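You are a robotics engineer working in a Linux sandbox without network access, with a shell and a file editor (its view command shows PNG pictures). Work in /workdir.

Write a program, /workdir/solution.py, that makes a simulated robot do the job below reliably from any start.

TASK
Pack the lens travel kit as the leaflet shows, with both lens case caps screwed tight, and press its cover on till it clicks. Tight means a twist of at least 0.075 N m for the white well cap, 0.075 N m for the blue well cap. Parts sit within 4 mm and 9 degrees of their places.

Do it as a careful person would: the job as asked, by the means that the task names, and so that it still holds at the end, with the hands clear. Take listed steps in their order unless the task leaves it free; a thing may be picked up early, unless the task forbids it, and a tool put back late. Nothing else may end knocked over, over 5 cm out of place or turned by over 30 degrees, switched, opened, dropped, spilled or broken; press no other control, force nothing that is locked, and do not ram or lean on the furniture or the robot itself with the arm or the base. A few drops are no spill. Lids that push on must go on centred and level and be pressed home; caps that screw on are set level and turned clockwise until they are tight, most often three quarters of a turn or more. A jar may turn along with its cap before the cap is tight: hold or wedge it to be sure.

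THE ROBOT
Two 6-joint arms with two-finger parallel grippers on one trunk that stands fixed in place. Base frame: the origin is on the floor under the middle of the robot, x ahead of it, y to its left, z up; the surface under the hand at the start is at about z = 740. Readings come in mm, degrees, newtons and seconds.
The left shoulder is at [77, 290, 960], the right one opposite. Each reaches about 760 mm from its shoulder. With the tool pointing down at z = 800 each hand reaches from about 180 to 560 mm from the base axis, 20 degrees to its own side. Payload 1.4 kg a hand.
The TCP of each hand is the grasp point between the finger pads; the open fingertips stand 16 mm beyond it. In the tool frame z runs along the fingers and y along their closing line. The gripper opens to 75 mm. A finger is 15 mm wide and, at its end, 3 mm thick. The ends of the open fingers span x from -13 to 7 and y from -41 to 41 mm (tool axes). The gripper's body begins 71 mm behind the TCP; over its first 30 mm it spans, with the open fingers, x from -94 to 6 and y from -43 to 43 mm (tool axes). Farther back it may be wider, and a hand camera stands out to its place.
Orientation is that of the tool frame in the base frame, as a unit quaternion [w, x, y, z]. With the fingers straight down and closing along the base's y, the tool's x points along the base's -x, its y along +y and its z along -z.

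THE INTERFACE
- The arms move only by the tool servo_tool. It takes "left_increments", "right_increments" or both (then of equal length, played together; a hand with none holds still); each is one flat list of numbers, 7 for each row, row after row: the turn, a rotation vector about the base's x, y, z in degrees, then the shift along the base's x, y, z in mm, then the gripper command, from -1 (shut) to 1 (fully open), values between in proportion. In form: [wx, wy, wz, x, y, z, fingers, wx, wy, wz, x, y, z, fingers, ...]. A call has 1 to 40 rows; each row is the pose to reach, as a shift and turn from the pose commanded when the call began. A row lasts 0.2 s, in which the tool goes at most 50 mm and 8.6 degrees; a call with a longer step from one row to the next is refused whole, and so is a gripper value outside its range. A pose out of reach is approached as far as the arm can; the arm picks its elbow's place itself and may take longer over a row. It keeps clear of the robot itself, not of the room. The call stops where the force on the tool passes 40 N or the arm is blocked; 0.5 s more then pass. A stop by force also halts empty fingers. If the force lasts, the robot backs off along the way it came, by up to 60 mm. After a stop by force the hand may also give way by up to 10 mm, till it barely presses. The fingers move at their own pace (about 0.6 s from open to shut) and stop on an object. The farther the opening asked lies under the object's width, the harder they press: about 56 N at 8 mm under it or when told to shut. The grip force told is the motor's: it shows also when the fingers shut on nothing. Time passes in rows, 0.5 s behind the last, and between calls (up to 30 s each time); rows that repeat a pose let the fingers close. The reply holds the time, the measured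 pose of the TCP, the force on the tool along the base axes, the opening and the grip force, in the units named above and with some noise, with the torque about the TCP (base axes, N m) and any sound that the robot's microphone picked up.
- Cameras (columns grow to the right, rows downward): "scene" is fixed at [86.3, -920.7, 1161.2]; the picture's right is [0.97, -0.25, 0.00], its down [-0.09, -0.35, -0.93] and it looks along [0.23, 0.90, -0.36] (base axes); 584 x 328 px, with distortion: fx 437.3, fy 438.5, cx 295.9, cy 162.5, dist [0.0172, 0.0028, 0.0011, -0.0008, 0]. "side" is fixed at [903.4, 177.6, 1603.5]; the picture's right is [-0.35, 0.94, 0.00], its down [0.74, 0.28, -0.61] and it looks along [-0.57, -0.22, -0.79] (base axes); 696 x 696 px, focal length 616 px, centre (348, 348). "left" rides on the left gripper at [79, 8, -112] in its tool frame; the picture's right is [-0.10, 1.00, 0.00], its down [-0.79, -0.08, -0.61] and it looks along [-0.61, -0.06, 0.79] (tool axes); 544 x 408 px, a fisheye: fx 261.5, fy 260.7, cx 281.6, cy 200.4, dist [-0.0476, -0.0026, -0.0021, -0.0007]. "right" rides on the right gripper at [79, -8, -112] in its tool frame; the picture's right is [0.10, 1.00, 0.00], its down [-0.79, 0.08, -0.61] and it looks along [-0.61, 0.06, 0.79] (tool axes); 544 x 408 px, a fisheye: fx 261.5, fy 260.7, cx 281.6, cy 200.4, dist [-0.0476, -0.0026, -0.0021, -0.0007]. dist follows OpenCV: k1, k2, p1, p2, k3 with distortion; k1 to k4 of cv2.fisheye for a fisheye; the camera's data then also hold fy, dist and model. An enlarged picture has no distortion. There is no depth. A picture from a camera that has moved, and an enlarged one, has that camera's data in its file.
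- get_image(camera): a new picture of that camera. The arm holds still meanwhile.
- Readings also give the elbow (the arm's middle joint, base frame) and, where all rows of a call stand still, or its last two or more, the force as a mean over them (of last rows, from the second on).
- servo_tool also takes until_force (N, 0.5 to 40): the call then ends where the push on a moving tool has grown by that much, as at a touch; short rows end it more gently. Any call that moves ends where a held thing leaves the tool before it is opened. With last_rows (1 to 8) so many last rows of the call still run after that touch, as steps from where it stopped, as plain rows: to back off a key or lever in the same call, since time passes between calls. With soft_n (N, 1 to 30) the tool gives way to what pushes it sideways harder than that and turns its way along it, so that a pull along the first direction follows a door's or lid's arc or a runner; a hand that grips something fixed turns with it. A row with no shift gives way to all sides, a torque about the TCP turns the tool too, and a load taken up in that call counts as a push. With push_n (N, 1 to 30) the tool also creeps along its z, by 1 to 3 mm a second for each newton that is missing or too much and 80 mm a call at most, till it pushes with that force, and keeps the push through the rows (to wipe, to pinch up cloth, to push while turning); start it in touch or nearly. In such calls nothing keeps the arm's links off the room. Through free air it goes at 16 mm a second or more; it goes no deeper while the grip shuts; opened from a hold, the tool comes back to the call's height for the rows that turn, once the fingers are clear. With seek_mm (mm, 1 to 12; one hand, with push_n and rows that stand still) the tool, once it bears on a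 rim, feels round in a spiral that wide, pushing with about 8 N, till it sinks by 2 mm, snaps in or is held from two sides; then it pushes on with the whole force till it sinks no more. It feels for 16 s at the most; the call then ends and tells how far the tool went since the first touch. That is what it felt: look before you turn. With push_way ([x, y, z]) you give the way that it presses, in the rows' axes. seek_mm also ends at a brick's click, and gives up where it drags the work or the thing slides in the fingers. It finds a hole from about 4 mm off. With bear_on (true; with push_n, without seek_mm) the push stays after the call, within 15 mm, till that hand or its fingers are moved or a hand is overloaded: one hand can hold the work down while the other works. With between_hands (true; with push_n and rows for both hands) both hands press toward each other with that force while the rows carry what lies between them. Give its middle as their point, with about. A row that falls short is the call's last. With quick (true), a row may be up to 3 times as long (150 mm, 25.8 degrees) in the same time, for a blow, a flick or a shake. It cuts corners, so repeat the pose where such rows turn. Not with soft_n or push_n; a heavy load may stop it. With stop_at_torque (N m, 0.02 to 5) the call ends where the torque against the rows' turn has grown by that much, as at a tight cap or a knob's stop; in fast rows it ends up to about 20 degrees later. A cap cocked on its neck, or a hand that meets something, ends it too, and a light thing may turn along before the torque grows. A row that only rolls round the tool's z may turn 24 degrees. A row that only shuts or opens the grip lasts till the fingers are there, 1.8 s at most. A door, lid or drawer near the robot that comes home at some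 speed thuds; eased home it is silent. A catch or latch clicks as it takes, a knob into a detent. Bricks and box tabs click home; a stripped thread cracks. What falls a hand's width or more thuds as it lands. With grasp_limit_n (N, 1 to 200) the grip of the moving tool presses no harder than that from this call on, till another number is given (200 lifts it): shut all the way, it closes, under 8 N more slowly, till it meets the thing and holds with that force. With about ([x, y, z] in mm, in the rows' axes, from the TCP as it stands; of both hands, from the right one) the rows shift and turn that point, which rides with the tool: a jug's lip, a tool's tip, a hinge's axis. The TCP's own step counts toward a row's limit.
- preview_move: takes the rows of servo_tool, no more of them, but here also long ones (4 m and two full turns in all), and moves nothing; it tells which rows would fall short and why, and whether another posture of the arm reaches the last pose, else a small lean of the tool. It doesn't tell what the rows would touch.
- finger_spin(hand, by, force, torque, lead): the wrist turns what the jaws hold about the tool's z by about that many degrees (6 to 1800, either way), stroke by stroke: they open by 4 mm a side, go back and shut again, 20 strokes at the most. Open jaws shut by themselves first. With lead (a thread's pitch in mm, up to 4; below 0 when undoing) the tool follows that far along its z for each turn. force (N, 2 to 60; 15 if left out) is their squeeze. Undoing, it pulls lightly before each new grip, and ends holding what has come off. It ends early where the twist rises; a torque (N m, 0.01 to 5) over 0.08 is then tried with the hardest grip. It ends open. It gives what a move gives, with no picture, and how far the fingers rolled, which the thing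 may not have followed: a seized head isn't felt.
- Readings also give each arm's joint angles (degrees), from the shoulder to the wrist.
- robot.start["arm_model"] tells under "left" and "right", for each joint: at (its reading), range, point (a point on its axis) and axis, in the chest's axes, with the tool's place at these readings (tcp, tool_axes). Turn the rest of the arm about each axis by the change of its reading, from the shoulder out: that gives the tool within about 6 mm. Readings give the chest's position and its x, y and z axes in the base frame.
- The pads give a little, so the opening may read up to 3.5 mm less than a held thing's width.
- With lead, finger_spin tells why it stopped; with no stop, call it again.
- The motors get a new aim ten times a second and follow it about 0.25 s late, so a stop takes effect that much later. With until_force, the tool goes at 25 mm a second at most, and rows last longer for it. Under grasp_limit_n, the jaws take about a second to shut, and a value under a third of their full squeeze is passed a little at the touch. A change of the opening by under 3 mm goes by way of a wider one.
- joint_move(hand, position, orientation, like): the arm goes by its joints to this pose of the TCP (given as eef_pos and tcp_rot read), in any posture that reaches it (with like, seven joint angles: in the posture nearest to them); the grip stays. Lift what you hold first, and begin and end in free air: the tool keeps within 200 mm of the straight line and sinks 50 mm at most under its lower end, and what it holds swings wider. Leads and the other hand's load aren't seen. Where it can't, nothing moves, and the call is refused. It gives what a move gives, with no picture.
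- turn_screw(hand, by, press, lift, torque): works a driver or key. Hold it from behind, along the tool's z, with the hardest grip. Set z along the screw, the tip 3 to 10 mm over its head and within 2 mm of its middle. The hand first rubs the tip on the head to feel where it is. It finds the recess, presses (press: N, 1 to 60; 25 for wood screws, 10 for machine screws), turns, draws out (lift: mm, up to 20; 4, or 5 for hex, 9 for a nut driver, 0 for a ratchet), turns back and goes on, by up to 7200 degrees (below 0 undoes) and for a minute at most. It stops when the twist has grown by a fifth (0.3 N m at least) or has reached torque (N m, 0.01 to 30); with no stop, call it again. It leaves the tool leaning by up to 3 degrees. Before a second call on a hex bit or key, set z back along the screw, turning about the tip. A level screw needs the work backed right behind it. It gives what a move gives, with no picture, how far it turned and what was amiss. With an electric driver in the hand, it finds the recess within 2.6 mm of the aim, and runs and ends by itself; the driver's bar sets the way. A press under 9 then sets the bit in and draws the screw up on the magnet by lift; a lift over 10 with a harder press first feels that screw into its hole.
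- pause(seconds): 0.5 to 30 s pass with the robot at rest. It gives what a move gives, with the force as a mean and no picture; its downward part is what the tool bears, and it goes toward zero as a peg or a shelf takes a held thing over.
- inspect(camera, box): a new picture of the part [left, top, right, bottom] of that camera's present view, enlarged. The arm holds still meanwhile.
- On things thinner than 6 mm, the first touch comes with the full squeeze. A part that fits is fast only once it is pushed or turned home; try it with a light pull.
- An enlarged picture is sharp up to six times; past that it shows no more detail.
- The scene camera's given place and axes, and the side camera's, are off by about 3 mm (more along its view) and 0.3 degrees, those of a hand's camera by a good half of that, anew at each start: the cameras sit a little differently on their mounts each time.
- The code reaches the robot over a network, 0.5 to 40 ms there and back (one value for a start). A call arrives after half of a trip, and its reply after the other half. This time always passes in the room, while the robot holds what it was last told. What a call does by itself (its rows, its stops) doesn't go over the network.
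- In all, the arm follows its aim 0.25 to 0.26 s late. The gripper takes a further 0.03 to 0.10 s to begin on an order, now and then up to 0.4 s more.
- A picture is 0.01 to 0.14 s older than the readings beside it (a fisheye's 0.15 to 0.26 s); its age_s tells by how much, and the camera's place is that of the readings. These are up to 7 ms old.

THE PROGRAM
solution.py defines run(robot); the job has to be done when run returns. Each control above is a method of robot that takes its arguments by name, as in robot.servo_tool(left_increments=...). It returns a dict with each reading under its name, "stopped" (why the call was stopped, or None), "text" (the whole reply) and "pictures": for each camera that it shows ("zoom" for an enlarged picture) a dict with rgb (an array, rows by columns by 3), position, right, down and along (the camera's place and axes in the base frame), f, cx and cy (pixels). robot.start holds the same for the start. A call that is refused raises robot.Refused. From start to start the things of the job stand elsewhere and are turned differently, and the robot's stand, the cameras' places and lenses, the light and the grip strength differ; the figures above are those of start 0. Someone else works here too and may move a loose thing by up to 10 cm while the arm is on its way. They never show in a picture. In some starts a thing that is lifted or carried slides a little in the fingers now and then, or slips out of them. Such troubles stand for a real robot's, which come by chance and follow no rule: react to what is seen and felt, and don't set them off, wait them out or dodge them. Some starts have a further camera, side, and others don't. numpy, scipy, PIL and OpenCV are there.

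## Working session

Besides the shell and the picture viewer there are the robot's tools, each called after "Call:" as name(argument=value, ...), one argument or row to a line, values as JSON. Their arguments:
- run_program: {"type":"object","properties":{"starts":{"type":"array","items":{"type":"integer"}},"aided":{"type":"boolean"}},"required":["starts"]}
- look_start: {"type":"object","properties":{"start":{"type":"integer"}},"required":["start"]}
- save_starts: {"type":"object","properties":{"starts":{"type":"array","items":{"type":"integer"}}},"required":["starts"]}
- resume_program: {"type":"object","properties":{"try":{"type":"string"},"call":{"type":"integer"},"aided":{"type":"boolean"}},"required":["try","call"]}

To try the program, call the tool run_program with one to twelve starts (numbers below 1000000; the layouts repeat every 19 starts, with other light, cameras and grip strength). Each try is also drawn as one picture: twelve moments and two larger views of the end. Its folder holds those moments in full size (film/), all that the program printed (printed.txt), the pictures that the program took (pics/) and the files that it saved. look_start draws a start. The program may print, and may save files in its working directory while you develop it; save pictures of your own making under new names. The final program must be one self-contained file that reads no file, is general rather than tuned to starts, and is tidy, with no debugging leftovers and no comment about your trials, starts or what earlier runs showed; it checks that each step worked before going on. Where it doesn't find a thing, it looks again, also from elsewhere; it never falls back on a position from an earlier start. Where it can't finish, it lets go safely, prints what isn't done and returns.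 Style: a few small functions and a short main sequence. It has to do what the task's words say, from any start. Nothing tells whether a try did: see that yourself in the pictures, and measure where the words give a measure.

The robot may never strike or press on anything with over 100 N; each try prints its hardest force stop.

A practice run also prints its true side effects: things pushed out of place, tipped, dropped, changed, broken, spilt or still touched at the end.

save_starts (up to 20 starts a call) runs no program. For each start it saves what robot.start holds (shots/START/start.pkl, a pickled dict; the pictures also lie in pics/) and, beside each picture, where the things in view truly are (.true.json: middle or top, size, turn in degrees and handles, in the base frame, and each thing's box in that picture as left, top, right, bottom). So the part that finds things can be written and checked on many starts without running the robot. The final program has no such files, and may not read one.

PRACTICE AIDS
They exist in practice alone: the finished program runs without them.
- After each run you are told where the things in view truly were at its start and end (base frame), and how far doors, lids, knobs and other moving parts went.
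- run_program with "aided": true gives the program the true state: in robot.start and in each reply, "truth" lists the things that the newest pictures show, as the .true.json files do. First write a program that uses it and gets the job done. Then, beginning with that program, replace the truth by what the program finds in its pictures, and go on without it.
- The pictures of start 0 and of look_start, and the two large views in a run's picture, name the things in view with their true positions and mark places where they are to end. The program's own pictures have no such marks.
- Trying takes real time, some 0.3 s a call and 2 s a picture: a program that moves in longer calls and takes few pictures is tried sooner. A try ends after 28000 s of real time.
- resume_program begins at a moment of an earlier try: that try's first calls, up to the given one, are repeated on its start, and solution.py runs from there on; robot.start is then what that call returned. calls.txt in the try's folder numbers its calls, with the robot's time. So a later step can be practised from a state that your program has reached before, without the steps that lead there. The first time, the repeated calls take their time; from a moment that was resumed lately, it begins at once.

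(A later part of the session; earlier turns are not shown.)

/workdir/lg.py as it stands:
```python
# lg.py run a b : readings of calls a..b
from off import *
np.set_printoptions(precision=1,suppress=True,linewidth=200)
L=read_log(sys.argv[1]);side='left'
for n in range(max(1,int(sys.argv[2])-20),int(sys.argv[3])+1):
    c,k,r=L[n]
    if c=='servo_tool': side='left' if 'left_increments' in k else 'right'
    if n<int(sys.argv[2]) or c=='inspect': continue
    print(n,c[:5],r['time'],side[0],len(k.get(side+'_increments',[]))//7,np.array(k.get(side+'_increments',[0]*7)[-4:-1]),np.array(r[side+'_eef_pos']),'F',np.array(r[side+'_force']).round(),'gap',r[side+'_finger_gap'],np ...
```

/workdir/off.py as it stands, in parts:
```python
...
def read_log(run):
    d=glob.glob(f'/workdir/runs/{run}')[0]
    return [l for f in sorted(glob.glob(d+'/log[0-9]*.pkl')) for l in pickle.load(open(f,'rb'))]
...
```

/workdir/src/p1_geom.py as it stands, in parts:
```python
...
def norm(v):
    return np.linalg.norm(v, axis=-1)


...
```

```bash
cd /workdir && diff <(sed '/^class Enough/,$d' runs/027_start17/solution.py) <(cat bak/src_031/p[0-9]*.py); for r in 027_start17 027_start36; do grep "==\|pre \|settle\|gap\|NOTE" runs/$r/printed.txt | tr -s ' ' | cut -c1-130 | head -22; done
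```

```text
167,168c167,170
< GRIPPER = [block((100, 86, -54), (100, 86, -101), x=-44), block((60, 60, -101), (60, 60, -240), x=-44),
<            block((30, 44, -106), (30, 44, -136), x=87), block((100, 24, -110), (100, 24, -128), x=35)]
---
> def gripper_solids(sign):
>     """The gripper's body, the wrist, the camera and its bracket."""
>     return [block((100, 86, -54), (100, 86, -101), x=-44), block((60, 60, -101), (60, 60, -240), x=-44),
>             block((30, 28, -106), (30, 28, -136), x=87, y=8 * sign), block((100, 24, -110), (100, 24, -128), x=35)]
203,204c205,207
< # the place along the part, how far the fingertips reach past that place, and how far the closing jaws turn the part.
< Hold = collections.namedtuple('Hold', 'tips width bearings risk x bite skew', defaults=(ROUND, 0, 0, 6, 0))
---
> # the place along the part, how far the fingertips reach past that place, and how far the closing jaws turn the part:
> # about the upright, and about the tool's z.
> Hold = collections.namedtuple('Hold', 'tips width bearings risk x bite skew roll', defaults=(ROUND, 0, 0, 6, 0, 0))
208,210c211,214
<     """The higher and shallower holds are for bottles that stand at the end of the arm's reach."""
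<     return [Hold(height - below, width, risk=risk, bite=bite)
<             for below, bite, risk in ((19, 6, 0), (11, 3, 5), (9, 0, 12), (7.5, -2.5, 25))]
---
>     """All but the first are for the end of the arm's reach, where the camera comes close to the table."""
>     return [Hold(height - 19, width), Hold(height - 12, width, risk=5),
>             *(Hold(height - 17, width + 10, risk=risk, bite=bite, roll=roll)
>               for bite, risk in ((10, 20), (6, 50)) for roll in (-48, 48))]
523c527
<         self.base = np.array([60.0, 300 * self.sign, 960])
---
>         self.base, self.body = np.array([60.0, 300 * self.sign, 960]), gripper_solids(self.sign)
801a806,809
>     def kit_stations(self, hand):
>         x, y = self.kit.pose[:2, 3]
>         return [(x + dx, y + dy * hand.sign, *rest) for dx, dy, *rest in KIT_STATIONS]
> 
804,805d811
<         x, y = self.kit.pose[:2, 3]
<         stations = [(x + dx, y + dy * hand.sign, *rest) for dx, dy, *rest in KIT_STATIONS]
807c813
<         wide, close = zip(*((view, hand.look(corners)) for view in self.visit(hand, stations)))
---
>         wide, close = zip(*((view, hand.look(corners)) for view in self.visit(hand, self.kit_stations(hand))))
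918c924
< TILTS = (*range(-30, 70, 5), 68, 71, 73, 75)
---
> TILTS = (*range(-30, 70, 5), *range(68, 79, 2))
950,951c956,957
<         room, _ = hand.posture(T)
<         above, elbow = hand.posture(shift(z=lift) @ T) if room > 0 else (0, 0)
---
>         room, elbow = hand.posture(T)
>         above, elbow = np.minimum(hand.posture(shift(z=lift) @ T), (room, elbow)) if room > 0 else (0, 0)
954c960
<         clear = self.clearances(apply(T, finger_solids(width, slack) + GRIPPER))
---
>         clear = self.clearances(apply(T, finger_solids(width, slack) + hand.body))
970,972c976,979
<         hold = self.part.holds[index[1]]
<         tool = tool_on_part(hold, ROUND[index[3]], TILTS[index[2]])
<         return Grip(self.bench.hands[index[0]], tool, turn(z=hold.skew) @ tool, hold.width)
---
>         """A part taken by an almost level tool is put down leaning a little, so that the camera stays off the tray."""
>         hold, tilt = self.part.holds[index[1]], TILTS[index[2]]
>         tool, reach = (tool_on_part(hold, ROUND[index[3]], angle) for angle in (min(tilt, 68), tilt))
>         return Grip(self.bench.hands[index[0]], tool, turn(z=hold.skew) @ reach @ turn(z=hold.roll), hold.width)
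1080c1087
<         gripper = list(apply(hand.pose, finger_solids(hand.gap) + GRIPPER))
---
>         gripper = list(apply(hand.pose, finger_solids(hand.gap) + hand.body))
1150c1157
<             hand.move(shift(z=depth - (hand.pose @ self.held - self.seat)[2, 3] + 5) @ hand.pose, step=6)
---
>             hand.move(shift(z=5 + (mouth - hand.pose @ self.held)[2, 3]) @ hand.pose, step=6)
1210,1211c1217,1218
<         """Looks whether the part sits in its place; if not, it is noted where it stands instead."""
<         part = self.part
---
>         """Looks, if need be from several sides, whether the part sits in its place, and notes where it stands."""
>         part, hand = self.part, self.hand
1213,1218c1220,1228
<         seen = self.measure(lambda: self.seat, [2, 2, 0.5, 1, 1, 3])
<         off = change(self.seat, seen.pose)
<         part.pose = seen.pose if seen.support > 0.3 else None
<         part.packed = part.pose is not None and norm(off[:3]) < 8 and norm(off[3:]) < 4
<         if not part.packed:
<             raise Trouble('it does not sit in its place')
---
>         for place in self.bench.kit_stations(hand):
>             seen = self.measure(lambda: self.seat, [2, 2, 0.5, 1, 1, 3])
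>             off = change(self.seat, seen.pose)
>             if seen.support > 0.3:
>                 part.pose, part.packed = seen.pose, norm(off[:3]) < 8 and norm(off[3:]) < 4
>             if part.packed:
>                 return
>             hand.fly(station(hand, *place))
>         raise Trouble('it does not sit in its place')
1288,1289d1297
< 
< 
NOTE kit [553.48 24.08] errors [-0.09 0.18 -0.17 1.8 0.16 -3.14 -0.01 -0.44 -0.05 8.4 2.69 -0.17 0.09 -0.07 -1.19 0.72 -0.59 0.29 
== saline bottle 79 right cost 49.5 width 19 tilt 71 z 70 [ 823.54 -243.98 740.4 ] HOP
 pre 0.93 0.91 [-0.09 -0.01 0. -0.38 -0.71 -1.11] z 739.3
 pre 0.82 0.87 [-0.07 -0.07 0. 0.1 -0.06 0.03] z 739.3
== saline bottle 86 right cost 49.0 width 19 tilt 71 z 70 [ 823.26 -244.74 739.32] HOP
 pre 0.89 0.90 [-0.1 0.06 -0. -0.51 0.14 1.14] z 740.5
 pre 0.83 0.89 [ 0.06 -0.07 0. 1.79 0.21 -0.99] z 739.5
 settle [-0.4 1.67 -4.68] e 27
 settle [-0.42 0.6 0.03] e 26
NOTE before [([821.0, -241.0, 775.0], 0)] tip [ 827.46 -245.04 804.26] e 26.543211506383614 tilt 71.6020270306501
 gap 17.2 52.6
NOTE after [([821.0, -242.0, 775.0], 1)]
== saline bottle 148 right cost 4.2 width 19 tilt 45 z 67 [ 639.44 -322.09 743.5 ] 
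 pre 0.98 0.90 [-0.18 -0.17 0. -2.82 -1.63 1.59] z 745.1
 pre 0.97 0.90 [-0.05 -0.04 0. 1.16 -0.12 -1.51] z 743.6
 settle [-0.36 -0.63 -1.15] e 90
NOTE before [([635.0, -321.0, 779.0], 0)] tip [ 641.67 -322.72 799.47] e 90.3250724320492 tilt 45.43068267229893
 gap 17.6 51.9
NOTE after [([635.0, -321.0, 779.0], 0)]
NOTE kit [553.71 23.58] errors [-0.1 0.17 0.14 1.7 0.08 -3.18 -0.12 -0.64 -0.05 9.03 2.83 -0.13 0.18 -0.04 -1.23 1.17 -0.55 -0.41 
== saline bottle 119 right cost 41.5 width 19 tilt 71 z 70 [ 820.54 -243.31 742.21] HOP
 pre 0.66 0.78 [ 0.01 0.05 -0. 3.46 -1. -2.23] z 740.0
 pre 0.69 0.65 [-0.28 0.03 0. -0.27 -0.34 0.25] z 740.2
== saline bottle 127 right cost 56.6 width 19 tilt 71 z 72 [ 823.73 -244.66 740.24] HOP
 pre 0.71 0.77 [-0.07 0.1 -0. -0.27 -0.32 0.66] z 740.9
 pre 0.70 0.71 [ 0.01 0.04 -0. 1.65 0.3 -1.19] z 739.7
 settle [-1.63 -0.32 -3.33] e 26
 settle [-0.72 0.17 -3.75] e 28
 settle [1.29 0.27 2.6 ] e 30
 settle [-0.65 0.16 -1.75] e 28
NOTE before [([821.0, -241.0, 775.0], 0)] tip [ 825.66 -244.53 808.76] e 28.58252142187258 tilt 71.22711919108315
 gap 17.3 52.0
NOTE after [([821.0, -241.0, 775.0], 0)]
== saline bottle 190 right cost 4.2 width 19 tilt 45 z 67 [ 634.89 -323.8 745.25] 
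 pre 0.97 0.87 [-0.02 -0.17 0. -1.11 -0.93 0.47] z 745.7
 pre 0.90 0.85 [-0.03 -0.02 0. 0.81 0.01 -1.09] z 744.6
 settle [-0.74 0.02 -0.62] e 91
NOTE before [([632.0, -322.0, 779.0], 0)] tip [ 639.21 -324.91 800.79] e 90.68671374191265 tilt 45.358931600003785
 gap 17.5 52.0
NOTE after [([632.0, -322.0, 779.0], 0)]
```

```bash
cd /workdir && cat > q.py <<'E'
from off import *
for d in sorted(glob.glob('runs/0[123]*')):
    run=d[5:]
    if not glob.glob(d+'/log00.pkl'): continue
    try: L=read_log(run)
    except Exception as e: continue
    tr=lambda r:(lambda t:t.get('things',t) if isinstance(t,dict) else t)(r.get('truth') or [])
    T0=tr(L[0][2])
    if not T0: continue
    out=[];seen=set()
    for n,(c,k,r) in enumerate(L):
        for t in tr(r):
            ds=[norm(np.subtract(t['centre'],u['centre'])) for u in T0 if u['name']==t['name']]
            if ds and min(ds)>8 and t['name'] not in seen:
                seen.add(t['name']);z0=[u for u in T0 if u['name']==t['name']][0]['centre'][2]
                if abs(t['centre'][2]-z0)<5: out.append((n,t['name'],round(min(ds))))
    print(run,len(L),*out,end=' | ')
E
python3 q.py; grep -c "not where it was" runs/0[23]*/printed.txt | grep -v ":0"; python3 lg.py 031_start44 115 122
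```

```text
014_start17 75 | 015_start0 75 | 015_start1 1 | 015_start10 75 | 015_start12 1 | 015_start15 75 | 015_start18 75 | 015_start3 75 | 015_start6 75 | 015_start7 75 | 015_start8 75 | 016_start3 237 | 016_start7 149 | 017_start3 1 | 018_start3 66 | 019_start3 31 (28, 'travel kit base', 21) | 020_start0 175 | 020_start1 177 | 020_start6 162 | 021_start0 645 (172, 'travel kit base', 9) | 021_start1 231 | 021_start12 571 (206, 'travel kit base', 56) | 021_start2 303 (150, 'travel kit base', 92) (150, 'sealed drops bottle', 42) (150, 'tweezers tube', 45) (150, 'lens wand', 46) (150, 'pocket mirror', 44) | 021_start3 708 (204, 'travel kit base', 14) | 021_start7 453 (168, 'travel kit base', 61) (169, 'sealed cleaner bottle', 49) | 022_start11 57 | 022_start3 36 | 023_start0 831 | 023_start1 799 | 023_start12 883 (503, 'travel kit base', 8) | 023_start2 807 | 024_start10 688 (345, 'travel kit base', 9) | 024_start12 794 | 024_start17 360 | 024_start18 885 | 024_start9 457 (332, 'travel kit base', 8) (335, 'sealed saline bottle', 8) | 025_start10 201 | 026_start10 833 (542, 'travel kit base', 9) | 026_start12 811 | 026_start17 530 (436, 'travel kit base', 26) | 026_start9 914 | 027_start10 178 | 027_start17 189 | 027_start29 171 (162, 'sealed cleaner bottle', 9) | 027_start36 231 | 029_start10 203 (141, 'sealed cleaner bottle', 12) | 029_start17 121 (100, 'sealed saline bottle', 17) | 029_start29 167 (157, 'sealed cleaner bottle', 11) | 031_start41 839 | 031_start42 899 | 031_start43 811 | 031_start44 791 | 031_start45 1024 | 031_start46 645 | 031_start49 815 | 031_start51 892 | 031_start52 280 | 031_start53 832 (773, 'sealed drops bottle', 9) | 031_start54 1022 | 031_start55 898 (796, 'sealed saline bottle', 17) | 032_start45 189 (138, 'travel kit base', 11) | 033_start45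 289 | runs/020_start6/printed.txt:1
runs/021_start0/printed.txt:1
runs/021_start12/printed.txt:5
runs/021_start2/printed.txt:1
runs/023_start12/printed.txt:1
runs/024_start10/printed.txt:1
runs/024_start17/printed.txt:1
runs/031_start43/printed.txt:2
runs/031_start44/printed.txt:2
runs/031_start45/printed.txt:1
runs/031_start52/printed.txt:2
115 servo 181.3 l 19 [ -2.8 275.4 151.3] [302.  430.9 970.9] F [2. 2. 0.] gap 43.3   
116 pause 182.3 l 0 [0 0 0] [301.6 430.7 971.8] F [1. 1. 0.] gap 43.3   
117 servo 185.8 r 15 [-64.2 163.7 -77.1] [250.8 -66.2 901.2] F [-3. -5. -0.] gap 50.0   
118 pause 186.8 r 0 [0 0 0] [250.8 -66.2 901.3] F [-2. -2.  0.] gap 50.0   
120 servo 188.7 r 6 [  -2.7   -1.6 -102.8] [248.5 -67.6 801. ] F [-3. -6.  2.] gap 50.0   
121 pause 189.7 r 0 [0 0 0] [248.7 -67.7 801.1] F [-1. -1.  1.] gap 50.0   
```

```bash
cd /workdir && wc -l src/p*.py && cat src/p1_geom.py src/p2_models.py
```

```text
  123 src/p1_geom.py
  144 src/p2_models.py
  251 src/p3_vision.py
  234 src/p4_hand.py
  166 src/p5_bench.py
  114 src/p6_plan.py
  227 src/p7_skills.py
   40 src/p8_main.py
 1299 total
"""Packs the lens travel kit. Lengths are in mm, angles in degrees, poses are 4 x 4 matrices."""
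import collections
import itertools
import math

import cv2
import numpy as np
from scipy.linalg import block_diag
from scipy.spatial.transform import Rotation


class Trouble(Exception):
    """A step did not work out."""


# ---------------------------------------------------------------- geometry

def pose(R=np.eye(3), t=(0, 0, 0)):
    T = np.eye(4)
    T[:3, :3], T[:3, 3] = R, t
    return T


def shift(x=0, y=0, z=0):
    return pose(t=(x, y, z))


def turn(x=0, y=0, z=0):
    return pose(cv2.Rodrigues(np.radians([float(x), float(y), float(z)]))[0])


def inv(T):
    return pose(T[:3, :3].T, -T[:3, :3].T @ T[:3, 3])


def rotvec(T):
    return np.degrees(Rotation.from_matrix(T[:3, :3]).as_rotvec())


def apply(T, points):
    return np.asarray(points, float) @ T[:3, :3].T + T[:3, 3]


def norm(v):
    return np.linalg.norm(v, axis=-1)


def unit(v):
    return v / (norm(v)[..., None] + 1e-12)


def change(A, B):
    """The turn and the shift, along the outer axes, that lead from pose A to pose B."""
    return np.r_[rotvec(B @ inv(A)), B[:3, 3] - A[:3, 3]]


def changed(T, d):
    return pose((turn(*d[:3]) @ T)[:3, :3], T[:3, 3] + d[3:])


def bearing(v):
    return math.degrees(math.atan2(v[1], v[0]))


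def heading(T):
    return bearing(T[:, 0])


def lean(T):
    return math.degrees(math.acos(np.clip(T[2, 2], -1, 1)))


def ramp(x, zero, one):
    return np.clip((x - zero) / (one - zero), 0, 1)


# ---------------------------------------------------------------- the arms

UPPER_ARM, FOREARM, FOREARM_BEND, WRIST, TOOL = 264.0, 252.24, 13.76, 73.8, np.array([44, 0, 166.5])
JOINT_LOW, JOINT_HIGH = np.array([-120, -40, 19, -86, -80, -117]), np.array([120, 110, 150, 86, 80, 117])
STIFFNESS = np.array([80, 80, 80, 10, 10, 10])  # N m per radian
INWARD_SWING = 68  # Farther in, an arm comes close to the trunk.
DOWN = turn(y=180)


def forward(base, q):
    """The tool's pose at joint angles q, for an arm whose first axis passes through base."""
    a = np.radians([q[1], q[1] + q[2] - FOREARM_BEND, q[1] + q[2] + q[3]])
    links = np.array([UPPER_ARM, FOREARM, WRIST])
    wrist = shift(*base) @ turn(z=q[0]) @ shift(20 + links @ np.sin(a), 0, links @ np.cos(a))
    return wrist @ turn(y=q[1] + q[2] + q[3]) @ turn(x=q[4]) @ turn(z=q[5]) @ shift(*TOOL)


def joints(base, T):
    """The joint angles for tool pose T; the elbow comes out straight if T is too far."""
    w = T[:3, 3] - T[:3, :3] @ TOOL - base
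    swing = math.degrees(math.atan2(w[1], w[0]))
    S = turn(z=-swing) @ T
    pitch = math.atan2(S[0, 2], S[2, 2]) % (2 * math.pi)
    r, z = math.hypot(w[0], w[1]) - 20 - WRIST * math.sin(pitch), w[2] - WRIST * math.cos(pitch)
    bend = math.acos(np.clip((r * r + z * z - UPPER_ARM ** 2 - FOREARM ** 2) / (2 * UPPER_ARM * FOREARM), -1, 1))
    shoulder = math.atan2(r, z) - math.atan2(FOREARM * math.sin(bend), UPPER_ARM + FOREARM * math.cos(bend))
    elbow = bend + math.radians(FOREARM_BEND)
    side, roll = -math.asin(np.clip(S[1, 2], -1, 1)), math.atan2(S[1, 0], S[1, 1])
    return np.r_[swing, np.degrees([shoulder, elbow, pitch - shoulder - elbow, side, roll])]


def leeway(q):
    return min((q - JOINT_LOW).min(), (JOINT_HIGH - q).min())


def true_pose(base, q, play, errors):
    """The tool's pose at the readings q, given the errors of the joints, the stand and the mount, and the sag."""
    upper, fore, wrist, side = np.sin(np.radians([q[1], q[1] + q[2] - FOREARM_BEND, q[1] + q[2] + q[3], q[4]]))
    loads = np.array([-play, wrist + 1.6 * fore + 2.4 * upper, wrist + 1.6 * fore, wrist, -0.73 * side])
    arm = forward((0, 0, 0), q + errors[:6] + np.r_[loads * errors[18:], 0])
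    return shift(*base + errors[9:12]) @ turn(*errors[6:9]) @ arm @ turn(*errors[12:15]) @ shift(*errors[15:18])


ERROR_MEAN = np.r_[np.zeros(7), -0.8, np.zeros(10), 0.11, 0.13, -0.09, 0.6, 1]
ERROR_SPREAD = np.r_[0.4, 0.4, 1, 2.5, 2.5, 1.5, 0.3, 0.4, 0.3, 8, 5, 3, 0.2, 0.2, 1, 2, 1.5, 2.5, 0.02, 0.04, 0.08, 0.2, 0.2]


# ---------------------------------------------------------------- what the things look like

def lathe(*rings, x=0, y=0):
    """Corners of a round solid through rings of (radius, height)."""
    angles = np.linspace(0, 2 * np.pi, 48, endpoint=False)
    return np.array([[x + r * math.cos(a), y + r * math.sin(a), z] for r, z in rings for a in angles])


def block(*levels, x=0, y=0, bevel=0):
    """Corners of a square solid through levels of (width, depth, height)."""
    return np.unique([[x + i * (w / 2 - b), y + j * (d / 2 - bevel + b), z]
                      for w, d, z in levels for i in (-1, 1) for j in (-1, 1) for b in (0, bevel)], axis=0)


def sunk(solids, depth):
    """What shows of painted solids that stand in a hole."""
    return [(np.maximum(corners, [-np.inf, -np.inf, depth]), paint) for corners, paint in solids
            if corners[:, 2].max() > depth]


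TABLE, TRAY, PLATE = 740, 744, 764
KIT_SIZE = np.array([216, 156, 24])
KIT_CORNERS = block((220, 160, -24), (220, 160, 0))
HUES = {'red': 0, 'orange': 22, 'brown': 25, 'yellow': 48, 'green': 130, 'teal': 180, 'blue': 218, 'violet': 265,
        'purple': 275, 'pink': 342}
PAINTS = ['none', 'clear', 'dark', 'white', *HUES]
RINGS = [(-78, 48, 18.2), (-33, 48, 18.2), (12, 48, 18.2), (52, 48, 15.2), (86, 52, 11.1), (86, 16, 10.1)]
COLUMN = [(18, 38, 12), (4, 29, 8), (-16, 29, 8), (-36, 29, 8), (-56, 29, 8), (-66, 30, 6)]
FIELDS = [(x, *field) for x in (-78, -30) for field in COLUMN] + [(42, 16, 51, 6), (30, -10, 37, 13)]
KIT_PRINT = ([(lathe((r, 0), x=x, y=y), 'dark') for x, y, r in RINGS]
             + [(block((w, d, 0), x=x, y=y), 'dark') for x, y, w, d in FIELDS])
KIT_BASE = [(block((215.8, 155.9, -23), (215.8, 155.9, -10.8), bevel=1), 'teal'),
            (block((210, 150, -10), (210, 150, 0)), 'none'), (block((204, 144, 0), bevel=2.3), 'white'), *KIT_PRINT]
FINGER = [(16, -7, 2.5), (1, -22, 4.9), (-14, -37, 8.2), (-29, -53, 14.8), (-54, -97, 24)]


def finger_solids(gap, slack=0):
    """The room that the fingers sweep as they open from gap by slack, from cuts of (z, back edge, thickness)."""
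    return [np.array([[x, side * (gap / 2 + y), z] for z, back, thick in cuts
                      for x in (back, 6) for y in (0, thick + slack / 2)])
            for cuts in zip(FINGER, FINGER[1:]) for side in (-1, 1)]


def gripper_solids(sign):
    """The gripper's body, the wrist, the camera and its bracket."""
    return [block((100, 86, -54), (100, 86, -101), x=-44), block((60, 60, -101), (60, 60, -240), x=-44),
            block((30, 28, -106), (30, 28, -136), x=87, y=8 * sign), block((100, 24, -110), (100, 24, -128), x=35)]


def blister(paint):
    return [(block((16, 6, 0), (28, 6.5, 6), (28, 6.5, 42), (26, 6.5, 45), (21, 6, 46), bevel=0.3), paint)]


def bottle(paint, radius=14, label=16, shoulder=44, neck=9.7):
    return [(lathe((radius - 1.5, 0), (radius, 1.5), (radius, label)), 'clear'),
            (lathe((radius, label), (radius, shoulder - 2)), paint),
            (lathe((radius, shoulder - 2), (radius, shoulder), (neck, shoulder + 4)), 'clear'),
            (lathe((neck, shoulder + 4), (neck, shoulder + 24), (neck - 1.3, shoulder + 26)), paint)]


def cap(paint):
    return [(lathe((16.15, 0), (16.15, 10), (15.3, 11)), 'clear' if paint == 'white' else paint),
            (lathe((15.3, 11)), paint)]


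CASE = [(block((78.2, 32.4, 7.3)), 'white'), (lathe((12.8, 7.3), (12.8, 17.8), x=-23), 'clear'),
        (lathe((12.8, 7.3), (12.8, 17.8), x=23), 'blue')]
MIRROR = [(block((44, 4, 0), (50, 5, 4), (50, 5, 63), (48, 4, 64), bevel=0.4), 'blue')]
WIPES = [(block((36, 12, 0), (36, 12, 57), bevel=0.4), 'brown')]
TUBE = [(lathe((6, 0), (7, 1.5), (7, 50)), 'clear'), (lathe((7, 50), (7, 65), (6, 66)), 'pink')]
WAND = [(lathe((5, 0), (6, 1.5), (6, 38), (3.2, 46)), 'red'), (lathe((2.3, 46), (2.3, 51)), 'clear'),
        (lathe((2.3, 51), (5.1, 57)), 'clear')]
HANDLE = [(block((55, 15, 73), (55, 15, 86.4), (50.4, 10.4, 88.7), bevel=2.2), 'teal')]
TRAY_RIM = [(block((318, 238, 0), (318, 238, 10.5), bevel=5), 'dark')]
SHELL = [(block((212, 152, 0), (212, 152, 73)), 'clear')]


ROUND, FLAT, EDGE = range(0, 360, 15), (0, 180), (90, 270)
RISKY = 10  # Holds of this cost and over only serve to fetch a part nearer.

# A way to hold a part: the fingertips' height, its width there, the bearings of the tool's x, a cost,
# the place along the part, how far the fingertips reach past that place, and how far the closing jaws turn the part:
# about the upright, and about the tool's z.
Hold = collections.namedtuple('Hold', 'tips width bearings risk x bite skew roll', defaults=(ROUND, 0, 0, 6, 0, 0))


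def bottle_holds(height, width):
    """All but the first are for the end of the arm's reach, where the camera comes close to the table."""
    return [Hold(height - 19, width), Hold(height - 12, width, risk=5),
            *(Hold(height - 17, width + 10, risk=risk, bite=bite, roll=roll)
              for bite, risk in ((10, 20), (6, 50)) for roll in (-48, 48))]


class Part:
    """A thing to pack: its looks, where it is held and where it goes. Its frame stands at its foot.

    core is a point that shows its paint from all sides; seat is its place, from the middle of the kit's top;
    turns are those it may sit in; snug marks the axes along which it has no bevel to lead it into its seat.
    """

    def __init__(self, name, solids, paint, core, size, seat, holds, turns=(0,), snug=(0, 0), racked=False):
        self.name, self.solids, self.paint, self.core, self.size = name, solids, paint, np.array(core), np.array(size)
        self.seat, self.holds, self.turns, self.snug, self.racked = shift(*seat), holds, turns, np.array(snug), racked
        self.showing, self.pose, self.packed = sunk(solids, 12 * racked), None, False

    def hulls(self, T):
        return [apply(T, corners) for corners, _ in self.showing + SHELL * (self.solids is HANDLE)]


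def leaflet_parts():
    """The parts in the leaflet's order."""
    parts = [Part('lens case', CASE, 'blue', (23, 0, 14), (79, 33, 18), (52, -48, -6),
                  [Hold(9, 26, x=-23), Hold(9, 26, x=23)], snug=(1, 1))]
    for paint, x in (('white', 29), ('blue', 75)):
        parts.append(Part(paint + ' cap', cap(paint), paint, (0, 0, 10), (32.5, 32.5, 11), (x, -48, 4),
                          [Hold(2.5, 32.5), Hold(7, 32.5, risk=8)], ROUND))
    for (paint, x), y in itertools.product((('blue', -78), ('purple', -30)), (4, -16, -36, -56)):
        parts.append(Part(paint + ' blister', blister(paint), paint, (0, 0, 43), (28, 7, 46), (x, y, -17),
                          [Hold(29, 7, FLAT, abs(a), skew=a) for a in (0, -6, 6)] + [Hold(27, 28, EDGE, 1)],
                          snug=(0, 1), racked=True))
    parts += [Part('mirror', MIRROR, 'blue', (0, 0, 63), (50, 5, 64), (42, 16, -18),
                   [Hold(45, 5, FLAT), Hold(45, 50, EDGE, 1)], snug=(0, 1), racked=True),
              Part('wipes', WIPES, 'brown', (0, 0, 54), (36, 12, 57), (30, -10, -18),
                   [Hold(39, 12, FLAT), Hold(39, 36, EDGE, 1)]
                   + [Hold(39, 33, FLAT, 15, skew=a) for a in (-45, -25, 25, 45)], FLAT, snug=(1, 1)),
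              Part('tweezers tube', TUBE, 'pink', (0, 0, 59), (14, 14, 66), (86, 52, -18),
                   [Hold(48, 14)], ROUND, racked=True),
              Part('wand', WAND, 'red', (0, 0, 28), (12, 12, 57), (86, 16, -18), [Hold(23, 12)], ROUND, racked=True)]
    for name, paint, x in (('solution', 'violet', -78), ('saline', 'green', -33), ('cleaner', 'orange', 12)):
        parts.append(Part(name + ' bottle', bottle(paint), paint, (0, 0, 61), (28, 28, 70), (x, 48, -18),
                          bottle_holds(70, 19.5), ROUND))
    parts.append(Part('drops bottle', bottle('yellow', 11, 6, 34, 6.6), 'yellow', (0, 0, 52), (22, 22, 60),
                      (52, 48, -18), bottle_holds(60, 13.2), ROUND))
    parts.append(Part('cover', HANDLE, 'teal', (0, 0, 82), (212, 152, 73), (0, 0, -10),
                      [Hold(75.5, 15, FLAT), Hold(75.5, 55, EDGE, 1)], FLAT))
    return parts


def spare_parts():
    """The things that stay in their rack."""
    return [Part('green blister', blister('green'), 'green', (0, 0, 43), (28, 7, 46), (0, 0, 0), [], racked=True)
            for _ in range(2)]
```

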